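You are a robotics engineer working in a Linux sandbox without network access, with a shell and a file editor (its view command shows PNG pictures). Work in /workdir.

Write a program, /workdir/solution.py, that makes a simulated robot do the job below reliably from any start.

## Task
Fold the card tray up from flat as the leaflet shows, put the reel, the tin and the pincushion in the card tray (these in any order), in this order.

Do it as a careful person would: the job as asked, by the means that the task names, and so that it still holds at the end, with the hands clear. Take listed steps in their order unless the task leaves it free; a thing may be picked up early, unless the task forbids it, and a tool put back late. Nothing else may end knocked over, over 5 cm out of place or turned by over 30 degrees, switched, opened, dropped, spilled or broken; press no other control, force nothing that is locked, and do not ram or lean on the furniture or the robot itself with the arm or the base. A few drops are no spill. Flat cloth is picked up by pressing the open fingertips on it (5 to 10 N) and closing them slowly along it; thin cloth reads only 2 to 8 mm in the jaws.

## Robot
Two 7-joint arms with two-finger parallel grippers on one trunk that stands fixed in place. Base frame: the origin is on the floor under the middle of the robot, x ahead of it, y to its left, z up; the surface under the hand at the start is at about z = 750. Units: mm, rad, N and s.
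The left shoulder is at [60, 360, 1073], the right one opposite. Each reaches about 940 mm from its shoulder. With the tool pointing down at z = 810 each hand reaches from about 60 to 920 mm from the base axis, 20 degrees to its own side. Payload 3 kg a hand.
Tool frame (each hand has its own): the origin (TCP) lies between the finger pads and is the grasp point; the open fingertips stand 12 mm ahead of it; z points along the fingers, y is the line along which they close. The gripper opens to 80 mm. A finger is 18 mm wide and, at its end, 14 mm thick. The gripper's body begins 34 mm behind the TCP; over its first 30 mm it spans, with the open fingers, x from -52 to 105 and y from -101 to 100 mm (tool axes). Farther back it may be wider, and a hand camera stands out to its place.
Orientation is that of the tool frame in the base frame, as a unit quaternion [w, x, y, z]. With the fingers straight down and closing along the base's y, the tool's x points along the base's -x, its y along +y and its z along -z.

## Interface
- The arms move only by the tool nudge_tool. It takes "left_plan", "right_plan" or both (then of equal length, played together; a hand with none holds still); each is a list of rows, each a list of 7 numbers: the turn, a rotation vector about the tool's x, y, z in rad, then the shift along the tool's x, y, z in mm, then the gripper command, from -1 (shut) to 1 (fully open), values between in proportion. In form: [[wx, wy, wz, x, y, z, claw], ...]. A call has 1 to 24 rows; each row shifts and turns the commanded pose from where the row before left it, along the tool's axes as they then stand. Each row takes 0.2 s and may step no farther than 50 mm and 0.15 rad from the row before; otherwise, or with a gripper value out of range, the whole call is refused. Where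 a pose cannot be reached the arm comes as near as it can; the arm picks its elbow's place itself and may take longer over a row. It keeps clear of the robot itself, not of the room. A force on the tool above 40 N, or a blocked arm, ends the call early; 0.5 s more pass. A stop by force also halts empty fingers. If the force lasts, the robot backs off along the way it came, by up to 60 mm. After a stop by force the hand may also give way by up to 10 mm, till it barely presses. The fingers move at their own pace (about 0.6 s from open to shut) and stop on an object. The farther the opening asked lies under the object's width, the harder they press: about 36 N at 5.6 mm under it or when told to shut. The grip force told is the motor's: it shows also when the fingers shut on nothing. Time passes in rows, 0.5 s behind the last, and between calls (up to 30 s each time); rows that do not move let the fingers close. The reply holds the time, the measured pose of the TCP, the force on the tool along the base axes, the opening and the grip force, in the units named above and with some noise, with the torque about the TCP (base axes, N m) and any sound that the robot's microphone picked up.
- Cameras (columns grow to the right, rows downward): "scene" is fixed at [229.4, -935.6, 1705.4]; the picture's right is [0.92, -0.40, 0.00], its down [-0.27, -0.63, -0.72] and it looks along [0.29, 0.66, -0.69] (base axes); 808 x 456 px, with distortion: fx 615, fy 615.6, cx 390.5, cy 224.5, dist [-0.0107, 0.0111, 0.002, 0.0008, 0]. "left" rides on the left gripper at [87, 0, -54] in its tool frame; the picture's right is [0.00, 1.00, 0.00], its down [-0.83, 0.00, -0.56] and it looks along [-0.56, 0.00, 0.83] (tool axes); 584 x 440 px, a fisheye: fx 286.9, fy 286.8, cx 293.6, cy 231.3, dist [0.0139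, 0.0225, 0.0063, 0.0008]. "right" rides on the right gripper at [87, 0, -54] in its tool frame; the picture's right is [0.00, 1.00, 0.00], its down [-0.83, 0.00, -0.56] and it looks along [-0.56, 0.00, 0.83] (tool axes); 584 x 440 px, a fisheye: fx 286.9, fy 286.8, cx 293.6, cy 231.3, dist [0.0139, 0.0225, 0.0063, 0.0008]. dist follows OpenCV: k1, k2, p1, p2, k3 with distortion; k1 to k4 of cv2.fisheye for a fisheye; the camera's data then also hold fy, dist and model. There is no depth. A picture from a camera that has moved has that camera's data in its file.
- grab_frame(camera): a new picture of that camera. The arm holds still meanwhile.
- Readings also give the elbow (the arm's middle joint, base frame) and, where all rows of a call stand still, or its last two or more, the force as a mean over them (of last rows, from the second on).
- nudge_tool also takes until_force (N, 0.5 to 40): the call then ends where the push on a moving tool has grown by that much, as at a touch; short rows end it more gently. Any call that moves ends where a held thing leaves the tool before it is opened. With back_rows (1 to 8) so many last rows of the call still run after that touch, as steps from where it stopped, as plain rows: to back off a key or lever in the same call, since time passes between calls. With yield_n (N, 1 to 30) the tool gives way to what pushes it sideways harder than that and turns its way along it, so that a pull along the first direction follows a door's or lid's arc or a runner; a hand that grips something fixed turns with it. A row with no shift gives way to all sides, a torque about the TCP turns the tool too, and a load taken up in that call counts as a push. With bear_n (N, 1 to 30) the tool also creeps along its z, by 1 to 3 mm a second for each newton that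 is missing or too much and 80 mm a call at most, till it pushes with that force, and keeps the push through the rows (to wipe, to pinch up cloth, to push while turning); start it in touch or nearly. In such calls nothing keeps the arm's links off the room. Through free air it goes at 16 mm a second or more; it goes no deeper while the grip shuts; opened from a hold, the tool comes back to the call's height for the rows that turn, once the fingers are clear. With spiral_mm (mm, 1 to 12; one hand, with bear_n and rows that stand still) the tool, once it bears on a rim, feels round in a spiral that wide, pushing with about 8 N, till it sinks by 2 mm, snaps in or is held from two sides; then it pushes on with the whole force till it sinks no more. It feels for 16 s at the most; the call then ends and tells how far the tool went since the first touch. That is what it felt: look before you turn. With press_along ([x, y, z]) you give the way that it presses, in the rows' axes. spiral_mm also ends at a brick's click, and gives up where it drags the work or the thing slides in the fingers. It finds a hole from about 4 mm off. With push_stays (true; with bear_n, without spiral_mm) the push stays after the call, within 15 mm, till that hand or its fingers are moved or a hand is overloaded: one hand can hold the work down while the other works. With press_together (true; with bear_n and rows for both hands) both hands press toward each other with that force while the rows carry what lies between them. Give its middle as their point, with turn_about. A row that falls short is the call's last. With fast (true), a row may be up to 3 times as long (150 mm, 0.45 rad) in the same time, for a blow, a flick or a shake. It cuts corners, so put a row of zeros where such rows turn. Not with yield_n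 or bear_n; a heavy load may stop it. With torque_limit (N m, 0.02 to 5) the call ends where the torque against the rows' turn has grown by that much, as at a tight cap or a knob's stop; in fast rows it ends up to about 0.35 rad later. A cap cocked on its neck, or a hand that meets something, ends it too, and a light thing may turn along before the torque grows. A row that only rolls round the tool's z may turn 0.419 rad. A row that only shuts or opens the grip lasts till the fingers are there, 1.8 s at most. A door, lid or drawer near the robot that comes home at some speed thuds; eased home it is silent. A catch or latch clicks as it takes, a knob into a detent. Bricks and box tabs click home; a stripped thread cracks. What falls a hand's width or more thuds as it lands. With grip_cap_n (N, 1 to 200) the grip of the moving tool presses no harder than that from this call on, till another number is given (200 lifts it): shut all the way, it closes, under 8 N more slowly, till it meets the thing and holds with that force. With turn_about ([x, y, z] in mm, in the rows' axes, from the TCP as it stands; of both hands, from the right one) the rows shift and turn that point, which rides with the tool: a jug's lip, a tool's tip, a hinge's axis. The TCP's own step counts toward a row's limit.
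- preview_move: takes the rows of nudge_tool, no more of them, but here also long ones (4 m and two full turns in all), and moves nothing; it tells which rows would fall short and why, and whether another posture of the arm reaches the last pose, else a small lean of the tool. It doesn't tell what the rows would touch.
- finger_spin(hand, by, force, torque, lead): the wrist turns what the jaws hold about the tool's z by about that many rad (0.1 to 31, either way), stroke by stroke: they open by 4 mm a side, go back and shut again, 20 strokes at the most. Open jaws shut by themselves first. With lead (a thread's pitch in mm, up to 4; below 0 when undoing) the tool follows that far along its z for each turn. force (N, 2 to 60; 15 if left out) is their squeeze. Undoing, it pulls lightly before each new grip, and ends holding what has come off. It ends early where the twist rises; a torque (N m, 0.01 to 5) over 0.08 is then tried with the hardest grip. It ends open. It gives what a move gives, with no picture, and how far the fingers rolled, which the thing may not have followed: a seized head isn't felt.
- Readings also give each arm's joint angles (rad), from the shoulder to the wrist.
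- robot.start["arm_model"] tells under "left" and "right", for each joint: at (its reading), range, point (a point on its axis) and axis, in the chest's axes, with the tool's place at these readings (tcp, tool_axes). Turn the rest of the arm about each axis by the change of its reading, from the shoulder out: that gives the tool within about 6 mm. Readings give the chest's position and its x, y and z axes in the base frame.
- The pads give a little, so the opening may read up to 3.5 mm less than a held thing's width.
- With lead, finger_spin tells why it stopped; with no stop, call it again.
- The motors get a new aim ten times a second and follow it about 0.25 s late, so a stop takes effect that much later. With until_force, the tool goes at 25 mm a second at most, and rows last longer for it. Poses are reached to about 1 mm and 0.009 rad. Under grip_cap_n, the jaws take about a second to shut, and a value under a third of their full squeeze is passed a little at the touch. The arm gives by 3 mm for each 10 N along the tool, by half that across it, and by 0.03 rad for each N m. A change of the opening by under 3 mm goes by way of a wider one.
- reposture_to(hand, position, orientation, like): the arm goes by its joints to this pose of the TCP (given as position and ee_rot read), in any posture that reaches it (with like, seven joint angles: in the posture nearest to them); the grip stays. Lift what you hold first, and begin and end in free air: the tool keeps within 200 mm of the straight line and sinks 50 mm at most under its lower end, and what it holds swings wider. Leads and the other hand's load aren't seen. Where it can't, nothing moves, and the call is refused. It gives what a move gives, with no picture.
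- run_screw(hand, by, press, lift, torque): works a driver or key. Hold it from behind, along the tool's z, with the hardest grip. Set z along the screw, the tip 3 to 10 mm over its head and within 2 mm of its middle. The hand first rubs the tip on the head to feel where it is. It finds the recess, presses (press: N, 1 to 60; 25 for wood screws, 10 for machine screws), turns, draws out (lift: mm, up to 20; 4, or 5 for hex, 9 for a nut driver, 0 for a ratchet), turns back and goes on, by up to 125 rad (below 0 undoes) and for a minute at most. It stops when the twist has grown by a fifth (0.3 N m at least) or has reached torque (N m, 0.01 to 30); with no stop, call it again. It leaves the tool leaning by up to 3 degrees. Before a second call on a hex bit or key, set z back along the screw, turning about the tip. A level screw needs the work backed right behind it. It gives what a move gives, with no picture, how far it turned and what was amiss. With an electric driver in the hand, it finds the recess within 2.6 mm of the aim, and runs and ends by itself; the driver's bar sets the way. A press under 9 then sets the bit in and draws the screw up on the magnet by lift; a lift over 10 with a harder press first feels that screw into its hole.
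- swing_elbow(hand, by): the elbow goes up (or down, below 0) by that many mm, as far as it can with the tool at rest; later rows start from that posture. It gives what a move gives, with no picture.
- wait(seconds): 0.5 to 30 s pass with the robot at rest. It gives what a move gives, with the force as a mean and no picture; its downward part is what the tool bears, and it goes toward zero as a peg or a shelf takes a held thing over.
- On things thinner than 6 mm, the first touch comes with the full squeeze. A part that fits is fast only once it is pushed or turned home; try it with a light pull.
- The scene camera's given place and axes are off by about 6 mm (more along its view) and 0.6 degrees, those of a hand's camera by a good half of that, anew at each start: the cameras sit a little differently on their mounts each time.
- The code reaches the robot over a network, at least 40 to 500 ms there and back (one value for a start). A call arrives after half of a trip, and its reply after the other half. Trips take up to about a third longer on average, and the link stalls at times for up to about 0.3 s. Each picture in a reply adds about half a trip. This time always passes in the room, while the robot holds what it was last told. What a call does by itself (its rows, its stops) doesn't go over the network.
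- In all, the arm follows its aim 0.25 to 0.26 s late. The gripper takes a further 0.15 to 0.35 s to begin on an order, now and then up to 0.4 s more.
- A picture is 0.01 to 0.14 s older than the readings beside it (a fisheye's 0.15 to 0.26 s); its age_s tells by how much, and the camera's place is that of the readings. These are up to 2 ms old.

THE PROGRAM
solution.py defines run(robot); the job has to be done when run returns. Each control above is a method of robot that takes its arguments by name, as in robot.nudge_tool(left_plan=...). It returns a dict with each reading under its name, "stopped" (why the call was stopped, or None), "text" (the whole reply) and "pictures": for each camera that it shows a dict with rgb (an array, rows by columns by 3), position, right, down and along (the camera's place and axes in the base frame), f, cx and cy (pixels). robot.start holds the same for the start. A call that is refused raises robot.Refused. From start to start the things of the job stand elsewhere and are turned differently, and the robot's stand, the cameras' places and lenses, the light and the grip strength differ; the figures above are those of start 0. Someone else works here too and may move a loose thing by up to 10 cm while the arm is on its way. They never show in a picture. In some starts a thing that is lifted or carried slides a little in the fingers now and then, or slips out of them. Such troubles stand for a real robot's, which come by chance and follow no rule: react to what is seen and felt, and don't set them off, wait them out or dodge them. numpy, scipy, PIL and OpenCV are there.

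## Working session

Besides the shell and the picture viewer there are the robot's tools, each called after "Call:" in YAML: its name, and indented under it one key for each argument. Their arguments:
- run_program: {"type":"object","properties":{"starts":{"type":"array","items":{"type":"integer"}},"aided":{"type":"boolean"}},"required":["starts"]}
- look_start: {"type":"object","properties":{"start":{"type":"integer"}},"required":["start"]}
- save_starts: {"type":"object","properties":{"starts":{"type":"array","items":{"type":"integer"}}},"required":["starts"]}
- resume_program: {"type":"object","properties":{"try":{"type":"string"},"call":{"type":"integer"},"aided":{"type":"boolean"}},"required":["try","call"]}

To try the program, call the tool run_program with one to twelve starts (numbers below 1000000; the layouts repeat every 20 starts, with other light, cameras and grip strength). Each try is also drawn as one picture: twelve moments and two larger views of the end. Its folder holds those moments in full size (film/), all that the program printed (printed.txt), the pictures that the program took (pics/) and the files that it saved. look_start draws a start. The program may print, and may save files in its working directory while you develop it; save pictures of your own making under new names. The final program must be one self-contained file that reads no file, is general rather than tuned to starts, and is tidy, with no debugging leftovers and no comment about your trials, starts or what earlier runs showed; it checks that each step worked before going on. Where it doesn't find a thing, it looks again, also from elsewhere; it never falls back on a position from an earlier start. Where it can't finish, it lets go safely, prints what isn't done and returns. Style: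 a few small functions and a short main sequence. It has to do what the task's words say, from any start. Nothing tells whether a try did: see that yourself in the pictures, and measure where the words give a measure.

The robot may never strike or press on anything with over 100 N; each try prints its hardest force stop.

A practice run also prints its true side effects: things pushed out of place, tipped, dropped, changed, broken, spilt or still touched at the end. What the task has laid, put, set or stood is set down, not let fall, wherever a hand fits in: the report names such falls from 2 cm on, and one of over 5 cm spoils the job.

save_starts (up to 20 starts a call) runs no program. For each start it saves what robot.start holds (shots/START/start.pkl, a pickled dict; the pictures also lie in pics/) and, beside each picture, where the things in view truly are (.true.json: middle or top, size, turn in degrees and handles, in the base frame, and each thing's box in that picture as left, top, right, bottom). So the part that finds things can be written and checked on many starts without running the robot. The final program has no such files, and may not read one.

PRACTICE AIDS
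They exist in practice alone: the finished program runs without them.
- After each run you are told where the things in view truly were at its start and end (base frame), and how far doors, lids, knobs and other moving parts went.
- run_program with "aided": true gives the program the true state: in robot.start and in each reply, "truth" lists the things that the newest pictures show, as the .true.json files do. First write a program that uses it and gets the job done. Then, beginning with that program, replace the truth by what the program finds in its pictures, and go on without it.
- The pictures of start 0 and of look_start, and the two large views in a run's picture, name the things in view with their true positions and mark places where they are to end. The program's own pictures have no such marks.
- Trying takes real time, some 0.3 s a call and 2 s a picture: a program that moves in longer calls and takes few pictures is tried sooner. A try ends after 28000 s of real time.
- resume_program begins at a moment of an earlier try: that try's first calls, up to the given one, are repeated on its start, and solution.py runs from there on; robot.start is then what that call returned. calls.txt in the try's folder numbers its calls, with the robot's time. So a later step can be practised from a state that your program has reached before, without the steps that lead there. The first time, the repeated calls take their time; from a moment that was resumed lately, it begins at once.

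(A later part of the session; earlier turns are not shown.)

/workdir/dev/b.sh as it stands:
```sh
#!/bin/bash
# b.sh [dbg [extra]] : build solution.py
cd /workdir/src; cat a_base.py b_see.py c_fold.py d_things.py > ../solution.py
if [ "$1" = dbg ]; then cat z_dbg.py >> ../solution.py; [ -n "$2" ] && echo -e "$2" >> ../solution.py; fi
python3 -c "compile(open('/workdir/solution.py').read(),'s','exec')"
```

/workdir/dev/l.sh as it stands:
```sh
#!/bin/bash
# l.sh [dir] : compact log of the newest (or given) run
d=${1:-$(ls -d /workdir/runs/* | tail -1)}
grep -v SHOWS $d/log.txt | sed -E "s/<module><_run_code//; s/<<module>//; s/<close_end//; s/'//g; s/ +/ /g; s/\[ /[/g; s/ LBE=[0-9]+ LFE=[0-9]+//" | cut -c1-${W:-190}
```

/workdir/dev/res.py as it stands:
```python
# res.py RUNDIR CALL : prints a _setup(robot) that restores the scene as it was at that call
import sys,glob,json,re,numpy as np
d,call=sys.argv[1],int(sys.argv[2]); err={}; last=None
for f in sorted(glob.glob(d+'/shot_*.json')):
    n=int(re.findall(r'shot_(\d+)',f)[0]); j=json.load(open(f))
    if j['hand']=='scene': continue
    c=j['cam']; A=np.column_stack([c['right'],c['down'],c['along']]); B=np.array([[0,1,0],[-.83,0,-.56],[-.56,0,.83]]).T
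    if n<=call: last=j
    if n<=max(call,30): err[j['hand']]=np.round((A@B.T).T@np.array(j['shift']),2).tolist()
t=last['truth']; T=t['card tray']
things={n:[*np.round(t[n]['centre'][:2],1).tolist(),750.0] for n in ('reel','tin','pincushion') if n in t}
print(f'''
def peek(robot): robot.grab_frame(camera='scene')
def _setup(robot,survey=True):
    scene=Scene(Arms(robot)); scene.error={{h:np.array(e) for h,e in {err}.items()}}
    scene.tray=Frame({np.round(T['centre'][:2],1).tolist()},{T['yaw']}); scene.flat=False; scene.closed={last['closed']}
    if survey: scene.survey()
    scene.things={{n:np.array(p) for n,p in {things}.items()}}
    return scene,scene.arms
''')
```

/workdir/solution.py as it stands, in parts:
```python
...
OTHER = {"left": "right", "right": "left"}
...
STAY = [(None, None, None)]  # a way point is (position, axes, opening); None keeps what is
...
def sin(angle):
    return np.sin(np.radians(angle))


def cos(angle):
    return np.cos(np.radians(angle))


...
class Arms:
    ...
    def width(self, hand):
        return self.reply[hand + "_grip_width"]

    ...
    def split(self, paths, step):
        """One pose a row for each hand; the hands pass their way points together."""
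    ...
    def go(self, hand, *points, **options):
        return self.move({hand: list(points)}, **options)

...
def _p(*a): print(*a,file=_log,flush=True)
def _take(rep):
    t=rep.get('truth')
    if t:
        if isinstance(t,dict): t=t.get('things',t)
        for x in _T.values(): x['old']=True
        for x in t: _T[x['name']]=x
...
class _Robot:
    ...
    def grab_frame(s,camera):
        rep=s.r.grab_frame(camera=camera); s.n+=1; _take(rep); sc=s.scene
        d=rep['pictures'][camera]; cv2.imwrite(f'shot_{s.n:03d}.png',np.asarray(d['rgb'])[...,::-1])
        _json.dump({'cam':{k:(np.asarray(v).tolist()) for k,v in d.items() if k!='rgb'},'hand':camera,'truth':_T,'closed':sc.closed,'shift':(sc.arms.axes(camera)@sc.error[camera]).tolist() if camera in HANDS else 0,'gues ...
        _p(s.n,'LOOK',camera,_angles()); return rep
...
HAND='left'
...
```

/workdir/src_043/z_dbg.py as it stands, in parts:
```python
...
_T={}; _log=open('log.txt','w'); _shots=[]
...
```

Call:
resume_program:
  try: "066_start5"
  call: 274
  aided: true

```text
start 5: the program ran to its end; ended at 460 s after 7 calls; force stops 0; side effects: kit tray left front ear is still touched; kit tray left back ear is still touched; kit tray right side is still touched; kit tray right inner is still touched; kit tray right roll is still touched; picture: runs/067_start5/film.png
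truly, at the start (base frame, mm): card tray middle [618.0, 15.0, 751.0], turned 72.0 degrees; reel middle [593.0, -273.0, 774.0], turned -17.0 degrees; card tray inside top [614.0, 16.0, 753.0], turned 72.0 degrees; tin middle [689.0, -255.0, 764.0], turned -6.0 degrees; pincushion middle [469.0, 142.0, 767.0], turned -175.0 degrees; card tray right back ear middle [569.0, 172.0, 751.0], turned to 0.0 degrees (shut 90.0, open 0.0); card tray back wall middle [526.0, 44.0, 751.0], turned to 0.0 degrees (shut 90.0, open 0.0); card tray right outer wall middle [659.0, 146.0, 751.0], turned to 0.0 degrees (shut 90.0, open 0.0); card tray right wall top middle [669.0, 177.0, 751.0], turned to 0.0 degrees (shut 90.0, open 0.0); card tray right inner wall middle [679.0, 207.0, 751.0], turned to 0.0 degrees (shut 90.0, open 0.0); card tray left inner wall middle [556.0, -177.0, 751.0], turned to 0.0 degrees (shut 90.0, open 0.0); card tray left back ear middle [487.0, -85.0, 751.0], turned to 0.0 degrees (shut 90.0, open 0.0); card tray left wall top middle [566.0, -147.0, 751.0], turned to 0.0 degrees (shut 90.0, open 0.0); card tray right front ear middle [748.0, 114.0, 751.0], turned to 0.0 degrees (shut 90.0, open 0.0); card tray left outer wall middle [576.0, -116.0, 751.0], turned to 0.0 degrees (shut 90.0, open 0.0); card tray front wall middle [709.0, -14.0, 751.0], turned to 0.0 degrees (shut 90.0, open 0.0)
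truly, at the end (base frame, mm): card tray middle [534.0, 62.0, 751.0], turned 51.0 degrees; reel middle [600.0, -356.0, 774.0], turned -17.0 degrees; card tray inside top [531.0, 65.0, 753.0], turned 51.0 degrees; tin middle [706.0, -341.0, 764.0], turned 13.0 degrees; pincushion middle [465.0, 272.0, 767.0], turned -175.0 degrees; card tray right outer wall middle [602.0, 147.0, 781.0], turned to 89.8 degrees (shut 90.0, open 0.0); card tray right inner wall middle [598.0, 141.0, 783.0], turned to 108.0 degrees (shut 90.0, open 0.0); card tray right wall top middle [600.0, 144.0, 811.0], turned to 70.4 degrees (shut 90.0, open 0.0); card tray right back ear middle [570.0, 168.0, 781.0], turned to 89.6 degrees (shut 90.0, open 0.0); card tray right front ear middle [630.0, 120.0, 781.0], turned to 89.6 degrees (shut 90.0, open 0.0); card tray left front ear middle [499.0, -43.0, 781.0], turned to 91.6 degrees (shut 90.0, open 0.0); card tray left back ear middle [442.0, 10.0, 781.0], turned to 102.0 degrees (shut 90.0, open 0.0); card tray left outer wall middle [448.0, -45.0, 752.0], turned to 0.6 degrees (shut 90.0, open 0.0); card tray left wall top middle [428.0, -70.0, 752.0], turned to 0.0 degrees (shut 90.0, open 0.0); card tray left inner wall middle [408.0, -95.0, 752.0], turned to 0.0 degrees (shut 90.0, open 0.0); card tray front wall middle [588.0, 19.0, 781.0], turned to 86.5 degrees (shut 90.0, open 0.0)
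truly, parts that move: card tray right back ear turns from 90 (shut) to 0 (open) degrees: 0 at the start, -5.8 to 158 on the way, 89.6 at the end; card tray back wall turns from 90 (shut) to 0 (open) degrees: 0 at the start, 0 to 139.9 on the way, 86.8 at the end; card tray right outer wall turns from 90 (shut) to 0 (open) degrees: 0 at the start, -0.1 to 90.5 on the way, 89.8 at the end; card tray right wall top turns from 90 (shut) to 0 (open) degrees: 0 at the start, -0.1 to 70.5 on the way, 70.4 at the end; card tray right inner wall turns from 90 (shut) to 0 (open) degrees: 0 at the start, -0.1 to 136.4 on the way, 108 at the end; card tray left inner wall turns from 90 (shut) to 0 (open) degrees: 0 at the start, 0 to 0 on the way, 0 at the end; card tray left back ear turns from 90 (shut) to 0 (open) degrees: 0 at the start, -5.8 to 163.5 on the way, 102 at the end; card tray left wall top turns from 90 (shut) to 0 (open) degrees: 0 at the start, 0 to 0 on the way, 0 at the end
```

```bash
cd /workdir && cut -c1-2600 runs/067_start5/log.txt; ls runs/067_start5 runs/067_start5/pics
```

```text
{'card tray': {'name': 'card tray', 'centre': [534.0, 62.0, 751.0], 'size': [216.0, 133.0, 3.0], 'yaw': 51.0, 'tilt': 0, 'foot_top_z': [750.0, 753.0]}, 'card tray inside': {'name': 'card tray inside', 'top': [531.0, 65.0, 753.0], 'size': [172.0, 106.0], 'yaw': 51.0}, 'card tray right outer wall': {'name': 'card tray right outer wall', 'centre': [602.0, 147.0, 781.0], 'moves': 'turns', 'axis': [0.78, -0.63, 0.0], 'pivot': [602.0, 147.0, 751.0], 'now': 89.9, 'shut_open': [90.0, 0.0]}, 'card tray right inner wall': {'name': 'card tray right inner wall', 'centre': [597.0, 141.0, 783.0], 'handles': [[597.0, 140.0, 763.0]], 'moves': 'turns', 'axis': [0.78, -0.63, 0.0], 'pivot': [598.0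, 142.0, 812.0], 'now': 109.4, 'shut_open': [90.0, 0.0]}, 'card tray right wall top': {'name': 'card tray right wall top', 'centre': [600.0, 144.0, 811.0], 'moves': 'turns', 'axis': [0.78, -0.63, 0.0], 'pivot': [602.0, 147.0, 809.0], 'now': 68.4, 'shut_open': [90.0, 0.0]}, 'card tray right back ear': {'name': 'card tray right back ear', 'centre': [570.0, 168.0, 781.0], 'handles': [[590.0, 153.0, 778.0]], 'moves': 'turns', 'axis': [0.04, -0.03, -1.0], 'pivot': [547.0, 187.0, 781.0], 'now': 89.6, 'shut_open': [90.0, 0.0]}, 'card tray right front ear': {'name': 'card tray right front ear', 'centre': [630.0, 120.0, 781.0], 'handles': [[611.0, 136.0, 779.0]], 'moves': 'turns', 'axis': [0.05, -0.04, 1.0], 'pivot': [653.0, 101.0, 781.0], 'now': 89.6, 'shut_open': [90.0, 0.0]}, 'card tray left front ear': {'name': 'card tray left front ear', 'centre': [499.0, -43.0, 781.0], 'handles': [[480.0, -27.0, 779.0]], 'moves': 'turns', 'axis': [-0.05, 0.04, -1.0], 'pivot': [522.0, -62.0, 781.0], 'now': 91.7, 'shut_open': [90.0, 0.0]}, 'card tray left back ear': {'name': 'card tray left back ear', 'centre': [442.0, 10.0, 781.0], 'handles': [[464.0, -2.0, 778.0]], 'moves': 'turns', 'axis': [-0.04, 0.03, 1.0], 'pivot': [415.0, 23.0, 781.0], 'now': 102.0, 'shut_open': [90.0, 0.0]}, 'card tray left outer wall': {'name': 'card tray left outer wall', 'centre': [448.0, -45.0, 752.0], 'moves': 'turns', 'axis': [-0.78, 0.63, 0.0], 'pivot': [466.0, -22.0, 751.0], 'now': 0.6, 'shut_open': [90.0, 0.0]}, 'card tray left wall top': {'name': 'card tray left wall top', 'centre': [428.0, -70.0, 752.0], 'moves': 'turns', 'axis': [-0.78, 0.63, 0.0], 'pivot': [430.0, -67.0, 752.0], 'now': 0.0, 'shut_open': [90.0, 0.0]}, 'card tray left inner wall': {'name': 'card tray left inner wall', 'centre': [408.0, -95.0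, 753.0], 'handles': [[395.0, -111.0, 753.0]], 'moves': 'turns', 'axis': [-0.78, 0.63, 0.0], 'pivot': [426.0, -
FULL at rest [534.0, 62.0, 751.0] 51.0 FW=86.5 LBE=102.0 LFE=91.7 RBE=89.6 RFE=89.6 RIW=109.5 ROW=89.9 RWT=68.3
4 <module><_run_code {'bear_n': 30, 'push_stays': True} l* p[104.9   0.5  28.7] F[ 1.4 10.1 29.6] w10.8 g5 | r p[-98.3   3.   68.8] F[ 0.7 -1.9  9.1] w47.6 g0 
FULL 30 N [534.0, 62.0, 751.0] 51.0 FW=86.5 LBE=102.0 LFE=91.6 RBE=89.6 RFE=89.6 RIW=108.0 ROW=89.8 RWT=70.4
runs/067_start5:
calls.txt
film
film.png
joints.txt
log.txt
peek_001_scene.png
peek_002_left.png
peek_003_right.png
peek_005_scene.png
peek_006_left.png
peek_007_right.png
pics
printed.txt
solution.py

runs/067_start5/pics:
318_scene.json
318_scene.png
319_left.json
319_left.png
320_right.json
320_right.png
322_scene.json
322_scene.png
323_left.json
323_left.png
324_right.json
324_right.png
```

```bash
cd /workdir && cat > dev/y0.py <<'EOF'
def full(robot,tag='',cams=('scene',)):
    for c in cams:
        rep=robot.r.grab_frame(camera=c); _take(rep); robot.n+=1
        cv2.imwrite(f'peek_{robot.n:03d}_{c}.png',np.asarray(rep['pictures'][c]['rgb'])[...,::-1])
    t=_T['card tray']; A={''.join(w[0] for w in n[10:].split()).upper():t['now'] for n,t in sorted(_T.items()) if 'now' in t and abs(t['now'])>0.9}
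    ex=''
    for s in 'LR':
        if s+'IW' in A and s+'WT' in A:
            a=np.cumsum([A.get(s+k,0) for k in ('OW','WT','IW')]); L=(58.5,7.2,58.4)
            ex+=f' {s}tab u={108+sum(l*cos(x) for l,x in zip(L,a)):.1f} z={1.4+sum(l*sin(x) for l,x in zip(L,a)):.1f}'
    _p('FULL',tag,t['centre'][:2],t['yaw'],' '.join(f'{k}={v:.1f}' for k,v in A.items()),ex)
EOF
cat > dev/y1.py <<'EOF'
def _run0(robot):
    scene,arms=_setup(robot,False); hand=HAND; tray=scene.tray
    def pinch(force):
        arms.go(hand, (None, None, arms.width(hand) + 4), *STAY, resume=2)
        arms.go(hand, (None, None, 0), *STAY * 4, resume=2, grip_cap_n=force)
    arms.aim[hand]=(arms.aim[hand][0],arms.aim[hand][1],0)
    arms.aim[OTHER[hand]]=(*arms.aim[OTHER[hand]][:2],48)
    arms.holder=(OTHER[hand],10)
    for k in range(2):
        pinch(200); full(robot,'pinched')
        pinch(6); full(robot,'light')
        arms.go(hand,*STAY*5,bear_n=30,push_stays=True)
        full(robot,'30 N')
        arms.go(hand,*STAY*5,bear_n=2)
    full(robot,'end',('scene','left','right'))
EOF
cat > dev/y.sh <<'EOF'
#!/bin/bash
# y.sh RUNDIR CALL HAND FILE
cd /workdir; dev/b.sh dbg; python3 dev/res.py $1 $2 >> solution.py; echo "HAND='$3'" >> solution.py; cat dev/y0.py $4 >> solution.py
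EOF
chmod +x dev/y.sh; dev/y.sh runs/066_start5 274 left dev/y1.py
```

```text
(no output)
```

Call:
resume_program:
  try: "066_start5"
  call: 274
  aided: true

```text
start 5: the program ran to its end; ended at 481 s after 24 calls; force stops 1, the hardest at 40 N; side effects: kit tray left back ear is still touched; kit tray right side is still touched; kit tray right inner is still touched; kit tray right roll is still touched; picture: runs/068_start5/film.png
truly, at the start (base frame, mm): card tray middle [618.0, 15.0, 751.0], turned 72.0 degrees; reel middle [593.0, -273.0, 774.0], turned -17.0 degrees; card tray inside top [614.0, 16.0, 753.0], turned 72.0 degrees; tin middle [689.0, -255.0, 764.0], turned -6.0 degrees; pincushion middle [469.0, 142.0, 767.0], turned -175.0 degrees; card tray right back ear middle [569.0, 172.0, 751.0], turned to 0.0 degrees (shut 90.0, open 0.0); card tray back wall middle [526.0, 44.0, 751.0], turned to 0.0 degrees (shut 90.0, open 0.0); card tray right outer wall middle [659.0, 146.0, 751.0], turned to 0.0 degrees (shut 90.0, open 0.0); card tray right wall top middle [669.0, 177.0, 751.0], turned to 0.0 degrees (shut 90.0, open 0.0); card tray right inner wall middle [679.0, 207.0, 751.0], turned to 0.0 degrees (shut 90.0, open 0.0); card tray left inner wall middle [556.0, -177.0, 751.0], turned to 0.0 degrees (shut 90.0, open 0.0); card tray left back ear middle [487.0, -85.0, 751.0], turned to 0.0 degrees (shut 90.0, open 0.0); card tray left wall top middle [566.0, -147.0, 751.0], turned to 0.0 degrees (shut 90.0, open 0.0); card tray right front ear middle [748.0, 114.0, 751.0], turned to 0.0 degrees (shut 90.0, open 0.0); card tray left outer wall middle [576.0, -116.0, 751.0], turned to 0.0 degrees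 (shut 90.0, open 0.0); card tray front wall middle [709.0, -14.0, 751.0], turned to 0.0 degrees (shut 90.0, open 0.0)
truly, at the end (base frame, mm): card tray middle [534.0, 62.0, 751.0], turned 52.0 degrees; reel middle [600.0, -356.0, 774.0], turned -17.0 degrees; card tray inside top [531.0, 64.0, 753.0], turned 52.0 degrees; tin middle [706.0, -341.0, 764.0], turned 13.0 degrees; pincushion middle [465.0, 272.0, 767.0], turned -175.0 degrees; card tray right outer wall middle [601.0, 147.0, 781.0], turned to 90.0 degrees (shut 90.0, open 0.0); card tray right inner wall middle [597.0, 142.0, 783.0], turned to 112.0 degrees (shut 90.0, open 0.0); card tray right wall top middle [599.0, 144.0, 811.0], turned to 67.9 degrees (shut 90.0, open 0.0); card tray right back ear middle [571.0, 166.0, 778.0], turned to 89.7 degrees (shut 90.0, open 0.0); card tray right front ear middle [631.0, 119.0, 782.0], turned to 89.7 degrees (shut 90.0, open 0.0); card tray left front ear middle [497.0, -50.0, 782.0], turned to 79.5 degrees (shut 90.0, open 0.0); card tray left back ear middle [442.0, 3.0, 778.0], turned to 93.3 degrees (shut 90.0, open 0.0); card tray left outer wall middle [449.0, -46.0, 752.0], turned to 0.6 degrees (shut 90.0, open 0.0); card tray left wall top middle [429.0, -72.0, 752.0], turned to 0.0 degrees (shut 90.0, open 0.0); card tray front wall middle [589.0, 18.0, 780.0], turned to 83.6 degrees (shut 90.0, open 0.0); card tray left inner wall middle [409.0, -97.0, 752.0], turned to 0.0 degrees (shut 90.0, open 0.0)
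truly, parts that move: card tray right back ear turns from 90 (shut) to 0 (open) degrees: 0 at the start, 0 to 90 on the way, 89.7 at the end; card tray back wall turns from 90 (shut) to 0 (open) degrees: 0 at the start, 0 to 89.9 on the way, 89.9 at the end; card tray right outer wall turns from 90 (shut) to 0 (open) degrees: 0 at the start, 0 to 90.4 on the way, 90 at the end; card tray right wall top turns from 90 (shut) to 0 (open) degrees: 0 at the start, 0 to 70 on the way, 67.9 at the end; card tray right inner wall turns from 90 (shut) to 0 (open) degrees: 0 at the start, 0 to 119.4 on the way, 112 at the end; card tray left inner wall turns from 90 (shut) to 0 (open) degrees: 0 at the start, 0 to 0 on the way, 0 at the end; card tray left back ear turns from 90 (shut) to 0 (open) degrees: 0 at the start, 0 to 102 on the way, 93.3 at the end; card tray left wall top turns from 90 (shut) to 0 (open) degrees: 0 at the start, 0 to 0 on the way, 0 at the end
```

```bash
cd /workdir && W=200 dev/l.sh
```

```text
1 pinch l* p[103.6 1.2 29.8] F[0.8 -0.5 3.3] w17.5 g0 | r p[-98.3 3. 68.9] F[0.7 -0.4 9.8] w47.8 g0 
2 pinch {grip_cap_n: 200} l* p[103.5 1.5 29.8] F[0.8 1.1 0.1] w9.0 g28 | r p[-98.7 2.9 69.1] F[-0.9 -0.4 0.8] w51.2 g0 [stopped in row 1 (right hand): the force on the tool passed its limit at 40 N (t
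3 keep_down<pinch {bear_n: 10, push_stays: True} l p[103.7 1.3 29.8] F[0.1 0.7 0.6] w8.9 g28 | r* p[-97.1 2.3 67.9] F[-0.6 -0.9 10.4] w48.3 g0 
4 pinch {grip_cap_n: 200} l* p[103.7 1. 29.8] F[-2.3 2. 3.4] w9.0 g28 | r p[-97.2 2.2 67.8] F[-0.4 -1.8 9.2] w48.3 g0 
FULL pinched [535.0, 60.0] 52.0 BW=88.2 FW=86.5 LBE=93.1 LFE=79.7 RBE=89.9 RFE=89.9 RIW=117.9 ROW=90.4 RWT=61.8 Rtab u=101.3 z=4.9
6 pinch l* p[104.1 0.3 30.2] F[-1.3 2.1 3.4] w13.3 g1 | r p[-96.9 1.5 67.1] F[-1.1 -3.5 9.5] w47.7 g0 
7 pinch {grip_cap_n: 6} l* p[104.3 0.5 30. ] F[-2. 2.1 4. ] w9.3 g6 | r p[-96.6 1.6 66.7] F[0.1 -1.6 10. ] w48.1 g0 
FULL light [535.0, 61.0] 52.0 BW=89.9 FW=83.4 LBE=93.7 LFE=79.6 RBE=90.0 RFE=90.0 RIW=119.4 ROW=90.4 RWT=60.1 Rtab u=101.2 z=5.0
9 {bear_n: 30, push_stays: True} l* p[104.3 0.1 28.8] F[-6.9 11. 30.7] w9.5 g7 | r p[-97. 1.1 66.3] F[1.2 -4.5 9.6] w47.6 g0 
FULL 30 N [535.0, 61.0] 52.0 BW=89.9 FW=83.6 LBE=92.9 LFE=79.6 RBE=89.6 RFE=89.6 RIW=110.4 ROW=90.0 RWT=69.6 Rtab u=101.3 z=4.0
11 {bear_n: 2} l* p[104.5 0.5 28.9] F[-1.7 0.2 2.6] w9.5 g7 | r p[-96.4 1.1 66. ] F[-0.5 -4.3 10.6] w47.6 g0 
12 pinch l* p[104.2 0.4 29.4] F[-1.4 1.8 4.6] w13.8 g1 | r p[-96.7 1.2 65.6] F[0.7 -2.6 9.5] w47.7 g0 
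13 pinch {grip_cap_n: 200} l* p[104.1 0.2 29.4] F[-0.9 0.1 3.8] w8.9 g28 | r p[-96.8 1.4 65.6] F[-0.3 -2.6 9.2] w47.9 g0 
FULL pinched [534.0, 61.0] 52.0 BW=89.9 FW=83.5 LBE=93.2 LFE=79.6 RBE=89.7 RFE=89.8 RIW=114.3 ROW=90.2 RWT=65.5 Rtab u=101.2 z=4.5
15 pinch l* p[104.5 0.2 29.4] F[-2.2 0.2 5.1] w13.2 g1 | r p[-97. 1.4 65.6] F[-1. -3. 10.2] w47.9 g0 
16 pinch {grip_cap_n: 6} l* p[104.7 0.9 29.6] F[-0.3 -0.4 0.5] w9.2 g7 | r p[-96.9 1.6 65.6] F[-0.6 -2.5 10.2] w47.9 g0 [stopped in row 1 (left hand): the held thing left the tool; the commanded pose 
17 pinch {grip_cap_n: 6} l* p[104.7 0.9 29.6] F[0.4 2.1 4.4] w9.2 g7 | r p[-96.9 1.7 65.6] F[0.1 -2.2 10.1] w47.9 g0 
FULL light [534.0, 62.0] 52.0 BW=89.9 FW=83.4 LBE=93.2 LFE=79.5 RBE=89.8 RFE=89.8 RIW=115.5 ROW=90.2 RWT=64.3 Rtab u=101.3 z=4.6
19 {bear_n: 30, push_stays: True} l* p[104.7 0.3 28.9] F[-2.1 14.1 30.1] w9.3 g7 | r p[-96.8 1.5 65.4] F[-0.9 -2.8 10.9] w47.7 g0 
FULL 30 N [534.0, 62.0] 52.0 BW=89.9 FW=83.6 LBE=93.2 LFE=79.5 RBE=89.7 RFE=89.7 RIW=111.9 ROW=90.1 RWT=68.1 Rtab u=101.3 z=4.2
21 {bear_n: 2} l* p[104.7 0.3 29.1] F[1.1 1. -0.6] w9.3 g7 | r p[-96.7 1.4 65.4] F[-0. -1.1 11.2] w47.9 g0 
FULL end [534.0, 62.0] 52.0 BW=89.9 FW=83.6 LBE=93.3 LFE=79.5 RBE=89.7 RFE=89.7 RIW=112.0 ROW=90.0 RWT=68.0 Rtab u=101.3 z=4.2
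```

```bash
cd /workdir && cat > dev/y1.py <<'EOF'
def _run0(robot):
    scene,arms=_setup(robot,False); hand=HAND; tray=scene.tray
    arms.aim[hand]=(arms.aim[hand][0],arms.aim[hand][1],0)
    arms.aim[OTHER[hand]]=(*arms.aim[OTHER[hand]][:2],48)
    arms.holder=(OTHER[hand],10)
    for w in (10.5,10,9.5,9,8.5,8):
        arms.go(hand, (None, None, 14), *STAY, resume=2,grip_cap_n=200)
        arms.go(hand, (None, None, w), *STAY*2, resume=2)
        arms.go(hand,*STAY*5,bear_n=15)
        arms.go(hand,*STAY*5,bear_n=30,push_stays=True)
        full(robot,f'30 N {w}')
        arms.go(hand,*STAY*5,bear_n=2)
        if arms.heard.count('click')>=2: break
    full(robot,'end')
EOF
dev/y.sh runs/066_start5 274 left dev/y1.py
```

```text
(no output)
```

Call:
resume_program:
  try: "066_start5"
  call: 274
  aided: true

```text
start 5: the program ran to its end; ended at 473 s after 13 calls; force stops 0; side effects: kit tray left front ear is still touched; kit tray left back ear is still touched; kit tray right side is still touched; kit tray right inner is still touched; kit tray right roll is still touched; picture: runs/069_start5/film.png
truly, at the start (base frame, mm): card tray middle [618.0, 15.0, 751.0], turned 72.0 degrees; reel middle [593.0, -273.0, 774.0], turned -17.0 degrees; card tray inside top [614.0, 16.0, 753.0], turned 72.0 degrees; tin middle [689.0, -255.0, 764.0], turned -6.0 degrees; pincushion middle [469.0, 142.0, 767.0], turned -175.0 degrees; card tray right back ear middle [569.0, 172.0, 751.0], turned to 0.0 degrees (shut 90.0, open 0.0); card tray back wall middle [526.0, 44.0, 751.0], turned to 0.0 degrees (shut 90.0, open 0.0); card tray right outer wall middle [659.0, 146.0, 751.0], turned to 0.0 degrees (shut 90.0, open 0.0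); card tray right wall top middle [669.0, 177.0, 751.0], turned to 0.0 degrees (shut 90.0, open 0.0); card tray right inner wall middle [679.0, 207.0, 751.0], turned to 0.0 degrees (shut 90.0, open 0.0); card tray left inner wall middle [556.0, -177.0, 751.0], turned to 0.0 degrees (shut 90.0, open 0.0); card tray left back ear middle [487.0, -85.0, 751.0], turned to 0.0 degrees (shut 90.0, open 0.0); card tray left wall top middle [566.0, -147.0, 751.0], turned to 0.0 degrees (shut 90.0, open 0.0); card tray right front ear middle [748.0, 114.0, 751.0], turned to 0.0 degrees (shut 90.0, open 0.0); card tray left outer wall middle [576.0, -116.0, 751.0], turned to 0.0 degrees (shut 90.0, open 0.0); card tray front wall middle [709.0, -14.0, 751.0], turned to 0.0 degrees (shut 90.0, open 0.0)
truly, at the end (base frame, mm): card tray middle [533.0, 61.0, 751.0], turned 51.0 degrees; reel middle [600.0, -356.0, 774.0], turned -17.0 degrees; card tray inside top [530.0, 64.0, 753.0], turned 51.0 degrees; tin middle [706.0, -341.0, 764.0], turned 13.0 degrees; pincushion middle [465.0, 272.0, 767.0], turned -175.0 degrees; card tray right outer wall middle [601.0, 146.0, 781.0], turned to 89.5 degrees (shut 90.0, open 0.0); card tray right inner wall middle [597.0, 141.0, 781.0], turned to 91.5 degrees (shut 90.0, open 0.0); card tray right wall top middle [599.0, 144.0, 810.0], turned to 88.4 degrees (shut 90.0, open 0.0); card tray right back ear middle [569.0, 167.0, 781.0], turned to 89.6 degrees (shut 90.0, open 0.0); card tray right front ear middle [629.0, 120.0, 781.0], turned to 89.6 degrees (shut 90.0, open 0.0); card tray left front ear middle [499.0, -44.0, 781.0], turned to 91.7 degrees (shut 90.0, open 0.0); card tray left back ear middle [442.0, 9.0, 781.0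], turned to 102.6 degrees (shut 90.0, open 0.0); card tray left outer wall middle [448.0, -46.0, 752.0], turned to 0.6 degrees (shut 90.0, open 0.0); card tray left wall top middle [428.0, -71.0, 752.0], turned to 0.0 degrees (shut 90.0, open 0.0); card tray front wall middle [587.0, 19.0, 781.0], turned to 86.8 degrees (shut 90.0, open 0.0); card tray left inner wall middle [408.0, -96.0, 752.0], turned to 0.0 degrees (shut 90.0, open 0.0)
truly, parts that move: card tray right back ear turns from 90 (shut) to 0 (open) degrees: 0 at the start, 0 to 90 on the way, 89.6 at the end; card tray back wall turns from 90 (shut) to 0 (open) degrees: 0 at the start, 0 to 86.8 on the way, 86.8 at the end; card tray right outer wall turns from 90 (shut) to 0 (open) degrees: 0 at the start, 0 to 90.4 on the way, 89.5 at the end; card tray right wall top turns from 90 (shut) to 0 (open) degrees: 0 at the start, 0 to 88.8 on the way, 88.4 at the end; card tray right inner wall turns from 90 (shut) to 0 (open) degrees: 0 at the start, 0 to 116.2 on the way, 91.5 at the end; card tray left inner wall turns from 90 (shut) to 0 (open) degrees: 0 at the start, 0 to 0 on the way, 0 at the end; card tray left back ear turns from 90 (shut) to 0 (open) degrees: 0 at the start, 0 to 102.7 on the way, 102.6 at the end; card tray left wall top turns from 90 (shut) to 0 (open) degrees: 0 at the start, 0 to 0 on the way, 0 at the end
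```

```bash
cd /workdir && W=200 dev/l.sh
```

```text
1 {grip_cap_n: 200} l* p[103.7 1.1 29.5] F[0.8 -0.3 3.3] w14.5 g0 | r p[-98.3 3. 68.9] F[0.8 -0.4 9.7] w47.8 g0 
2 l* p[104.3 1.2 29.5] F[1. 0.8 2.7] w11.2 g2 | r p[-98.3 3. 68.9] F[0.2 -1.3 9.1] w47.9 g0 
3 {bear_n: 15} l* p[104.2 0.9 28.9] F[-0.1 4.4 16. ] w11.3 g3 | r p[-98.3 2.9 68.7] F[0.8 0.4 8.9] w47.8 g0 
4 {bear_n: 30, push_stays: True} l* p[104.1 0.7 28.7] F[-0.8 9.5 29.7] w11.2 g3 | r p[-98.4 3. 68.7] F[1.4 -1.6 9.8] w47.8 g0 
FULL 30 N 10.5 [534.0, 62.0] 51.0 FW=86.5 LBE=102.0 LFE=91.3 RBE=89.6 RFE=89.6 RIW=107.4 ROW=89.8 RWT=70.5 Rtab u=99.1 z=4.0
6 {bear_n: 2} l* p[104.1 1.2 29. ] F[1.8 -2.9 3.2] w11.3 g3 | r p[-98.3 2.9 68.7] F[-1.1 0.5 9.2] w47.8 g0 
7 {grip_cap_n: 200} l* p[103.3 1.5 29.6] F[0.5 0.1 2.8] w14.4 g0 | r p[-98.3 2.9 68.8] F[-0.9 0.9 9.2] w47.8 g0 
8 l* p[103.6 1.6 29.5] F[2.9 1.2 3.2] w9.9 g1 | r p[-98.2 2.9 68.7] F[1. -0.5 8.8] w47.8 g0 
9 {bear_n: 15} l* p[103.9 1.4 28.5] F[-0.8 5.3 14.2] w10.3 g2 | r p[-98.3 3. 68.6] F[0.6 -0.2 10.7] w47.5 g0 
10 {bear_n: 30, push_stays: True} l* p[103.8 0.8 26.8] F[-1. 9.9 29. ] w10.8 g3 | r p[-98.3 3. 68.7] F[0.7 -0.6 9.6] w47.5 g0 [heard: click, click]
FULL 30 N 10 [534.0, 61.0] 51.0 FW=86.8 LBE=102.6 LFE=91.7 RBE=89.6 RFE=89.6 RIW=91.7 ROW=89.5 RWT=88.8 Rtab u=101.3 z=1.7
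12 {bear_n: 2} l* p[103.9 1.3 27. ] F[1.2 -0.9 -0.2] w10.3 g2 | r p[-98.3 3. 68.7] F[0.5 -0.5 9.2] w47.5 g0 
FULL end [533.0, 61.0] 51.0 FW=86.8 LBE=102.6 LFE=91.7 RBE=89.6 RFE=89.6 RIW=91.5 ROW=89.5 RWT=88.4 Rtab u=100.7 z=1.8
```

```bash
cd /workdir && sed -i 's/for w in (10.5,10,9.5,9,8.5,8):/for w in (8,8.4,8.8,9.1,9.4,9.7,10,10.3):/' dev/y1.py && dev/y.sh runs/066_start5 274 left dev/y1.py
```

```text
(no output)
```

Call:
resume_program:
  try: "066_start5"
  call: 274
  aided: true

```text
start 5: the program ran to its end; ended at 466 s after 7 calls; force stops 0; side effects: kit tray left front ear is still touched; kit tray left back ear is still touched; kit tray right side is still touched; kit tray right inner is still touched; kit tray right roll is still touched; picture: runs/070_start5/film.png
truly, at the start (base frame, mm): card tray middle [618.0, 15.0, 751.0], turned 72.0 degrees; reel middle [593.0, -273.0, 774.0], turned -17.0 degrees; card tray inside top [614.0, 16.0, 753.0], turned 72.0 degrees; tin middle [689.0, -255.0, 764.0], turned -6.0 degrees; pincushion middle [469.0, 142.0, 767.0], turned -175.0 degrees; card tray right back ear middle [569.0, 172.0, 751.0], turned to 0.0 degrees (shut 90.0, open 0.0); card tray back wall middle [526.0, 44.0, 751.0], turned to 0.0 degrees (shut 90.0, open 0.0); card tray right outer wall middle [659.0, 146.0, 751.0], turned to 0.0 degrees (shut 90.0, open 0.0); card tray right wall top middle [669.0, 177.0, 751.0], turned to 0.0 degrees (shut 90.0, open 0.0); card tray right inner wall middle [679.0, 207.0, 751.0], turned to 0.0 degrees (shut 90.0, open 0.0); card tray left inner wall middle [556.0, -177.0, 751.0], turned to 0.0 degrees (shut 90.0, open 0.0); card tray left back ear middle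 [487.0, -85.0, 751.0], turned to 0.0 degrees (shut 90.0, open 0.0); card tray left wall top middle [566.0, -147.0, 751.0], turned to 0.0 degrees (shut 90.0, open 0.0); card tray right front ear middle [748.0, 114.0, 751.0], turned to 0.0 degrees (shut 90.0, open 0.0); card tray left outer wall middle [576.0, -116.0, 751.0], turned to 0.0 degrees (shut 90.0, open 0.0); card tray front wall middle [709.0, -14.0, 751.0], turned to 0.0 degrees (shut 90.0, open 0.0)
truly, at the end (base frame, mm): card tray middle [534.0, 61.0, 751.0], turned 51.0 degrees; reel middle [600.0, -356.0, 774.0], turned -17.0 degrees; card tray inside top [530.0, 64.0, 753.0], turned 51.0 degrees; tin middle [706.0, -341.0, 764.0], turned 13.0 degrees; card tray right outer wall middle [601.0, 146.0, 781.0], turned to 89.6 degrees (shut 90.0, open 0.0); card tray right inner wall middle [597.0, 141.0, 782.0], turned to 97.9 degrees (shut 90.0, open 0.0); card tray right wall top middle [599.0, 143.0, 810.0], turned to 82.4 degrees (shut 90.0, open 0.0); card tray right back ear middle [570.0, 167.0, 780.0], turned to 89.6 degrees (shut 90.0, open 0.0); card tray right front ear middle [629.0, 120.0, 781.0], turned to 89.6 degrees (shut 90.0, open 0.0); card tray left front ear middle [498.0, -44.0, 781.0], turned to 90.4 degrees (shut 90.0, open 0.0); card tray left back ear middle [442.0, 9.0, 780.0], turned to 103.0 degrees (shut 90.0, open 0.0); card tray left outer wall middle [448.0, -46.0, 752.0], turned to 0.6 degrees (shut 90.0, open 0.0); card tray left wall top middle [428.0, -71.0, 752.0], turned to 0.0 degrees (shut 90.0, open 0.0); card tray front wall middle [587.0, 19.0, 781.0], turned to 86.8 degrees (shut 90.0, open 0.0); card tray left inner wall middle [408.0, -96.0, 753.0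], turned to 0.0 degrees (shut 90.0, open 0.0); card tray back wall middle [481.0, 104.0, 781.0], turned to 87.6 degrees (shut 90.0, open 0.0)
truly, parts that move: card tray right back ear turns from 90 (shut) to 0 (open) degrees: 0 at the start, 0 to 89.8 on the way, 89.6 at the end; card tray back wall turns from 90 (shut) to 0 (open) degrees: 0 at the start, 0 to 87.6 on the way, 87.6 at the end; card tray right outer wall turns from 90 (shut) to 0 (open) degrees: 0 at the start, 0 to 90.3 on the way, 89.6 at the end; card tray right wall top turns from 90 (shut) to 0 (open) degrees: 0 at the start, 0 to 82.4 on the way, 82.4 at the end; card tray right inner wall turns from 90 (shut) to 0 (open) degrees: 0 at the start, 0 to 115.9 on the way, 97.9 at the end; card tray left inner wall turns from 90 (shut) to 0 (open) degrees: 0 at the start, 0 to 0 on the way, 0 at the end; card tray left back ear turns from 90 (shut) to 0 (open) degrees: 0 at the start, 0 to 103 on the way, 103 at the end; card tray left wall top turns from 90 (shut) to 0 (open) degrees: 0 at the start, 0 to 0 on the way, 0 at the end
```

```bash
cd /workdir && W=200 dev/l.sh | grep -E "FULL|bear_n: 30|stopped" | sed -E 's/\| r p.*g[0-9]+//'; dev/y.sh runs/066_start6 331 left dev/y1.py
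```

```text
4 {bear_n: 30, push_stays: True} l* p[104.3 0.6 27.4] F[0.2 9. 29.5] w10.0 g6  [heard: click, click]
FULL 30 N 8 [534.0, 61.0] 51.0 FW=86.8 LBE=102.8 LFE=90.3 RBE=89.6 RFE=89.6 RIW=98.1 ROW=89.6 RWT=82.3 Rtab u=101.3 z=2.5
FULL end [534.0, 61.0] 51.0 FW=86.8 LBE=103.0 LFE=90.4 RBE=89.6 RFE=89.6 RIW=97.9 ROW=89.6 RWT=82.4 Rtab u=101.2 z=2.5
```

Call:
resume_program:
  try: "066_start6"
  call: 331
  aided: true

```text
start 6: the program ran to its end; ended at 701 s after 51 calls; force stops 1, the hardest at 40 N; side effects: kit tray left back ear is still touched; kit tray right side is still touched; kit tray right inner is still touched; kit tray right roll is still touched; picture: runs/071_start6/film.png
truly, at the start (base frame, mm): card tray middle [565.0, -183.0, 751.0], turned 83.0 degrees; reel middle [411.0, -426.0, 774.0], turned 41.0 degrees; card tray inside top [561.0, -182.0, 753.0], turned 83.0 degrees; tin middle [771.0, -293.0, 764.0], turned 165.0 degrees; pincushion middle [507.0, 211.0, 767.0], turned -177.0 degrees; card tray right inner wall middle [590.0, 17.0, 751.0], turned to 0.0 degrees (shut 90.0, open 0.0); card tray right wall top middle [586.0, -14.0, 751.0], turned to 0.0 degrees (shut 90.0, open 0.0); card tray left inner wall middle [539.0, -383.0, 751.0], turned to 0.0 degrees (shut 90.0, open 0.0); card tray left wall top middle [543.0, -351.0, 751.0], turned to 0.0 degrees (shut 90.0, open 0.0); card tray right outer wall middle [582.0, -47.0, 751.0], turned to 0.0 degrees (shut 90.0, open 0.0); card tray left back ear middle [454.0, -305.0, 751.0], turned to 0.0 degrees (shut 90.0, open 0.0); card tray left outer wall middle [547.0, -319.0, 751.0], turned to 0.0 degrees (shut 90.0, open 0.0); card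 tray right front ear middle [675.0, -61.0, 751.0], turned to 0.0 degrees (shut 90.0, open 0.0); card tray right back ear middle [488.0, -37.0, 751.0], turned to 0.0 degrees (shut 90.0, open 0.0); leaflet middle [869.0, -8.0, 883.0], turned -96.0 degrees; card tray left front ear middle [641.0, -328.0, 751.0], turned to 0.0 degrees (shut 90.0, open 0.0)
truly, at the end (base frame, mm): card tray middle [462.0, 100.0, 751.0], turned 51.0 degrees; reel middle [407.0, -532.0, 774.0], turned 41.0 degrees; card tray inside top [459.0, 103.0, 753.0], turned 51.0 degrees; tin middle [771.0, -293.0, 764.0], turned 165.0 degrees; pincushion middle [419.0, 318.0, 767.0], turned -176.0 degrees; card tray right outer wall middle [530.0, 185.0, 781.0], turned to 89.9 degrees (shut 90.0, open 0.0); card tray right inner wall middle [525.0, 179.0, 783.0], turned to 109.6 degrees (shut 90.0, open 0.0); card tray right wall top middle [528.0, 182.0, 811.0], turned to 69.2 degrees (shut 90.0, open 0.0); card tray right back ear middle [500.0, 205.0, 778.0], turned to 89.6 degrees (shut 90.0, open 0.0); card tray right front ear middle [559.0, 157.0, 782.0], turned to 89.6 degrees (shut 90.0, open 0.0); card tray left back ear middle [370.0, 44.0, 778.0], turned to 96.5 degrees (shut 90.0, open 0.0); card tray left front ear middle [424.0, -11.0, 782.0], turned to 80.1 degrees (shut 90.0, open 0.0); card tray left outer wall middle [376.0, -7.0, 752.0], turned to 0.2 degrees (shut 90.0, open 0.0); card tray left wall top middle [355.0, -32.0, 752.0], turned to 0.0 degrees (shut 90.0, open 0.0); card tray left inner wall middle [335.0, -57.0, 752.0], turned to 0.0 degrees (shut 90.0, open 0.0); card tray back wall middle [411.0, 142.0, 781.0], turned to 91.5 degrees (shut 90.0, open 0.0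)
truly, parts that move: card tray right inner wall turns from 90 (shut) to 0 (open) degrees: 0 at the start, 0 to 126.6 on the way, 109.6 at the end; card tray right wall top turns from 90 (shut) to 0 (open) degrees: 0 at the start, 0 to 71.1 on the way, 69.2 at the end; card tray left inner wall turns from 90 (shut) to 0 (open) degrees: 0 at the start, 0 to 0.1 on the way, 0 at the end; card tray left wall top turns from 90 (shut) to 0 (open) degrees: 0 at the start, 0 to 0.1 on the way, 0 at the end; card tray right outer wall turns from 90 (shut) to 0 (open) degrees: 0 at the start, 0 to 90.6 on the way, 89.9 at the end; card tray left back ear turns from 90 (shut) to 0 (open) degrees: 0 at the start, -4.9 to 164.2 on the way, 96.5 at the end; card tray left outer wall turns from 90 (shut) to 0 (open) degrees: 0 at the start, 0 to 0.7 on the way, 0.2 at the end; card tray right front ear turns from 90 (shut) to 0 (open) degrees: 0 at the start, -4.4 to 163 on the way, 89.6 at the end
```

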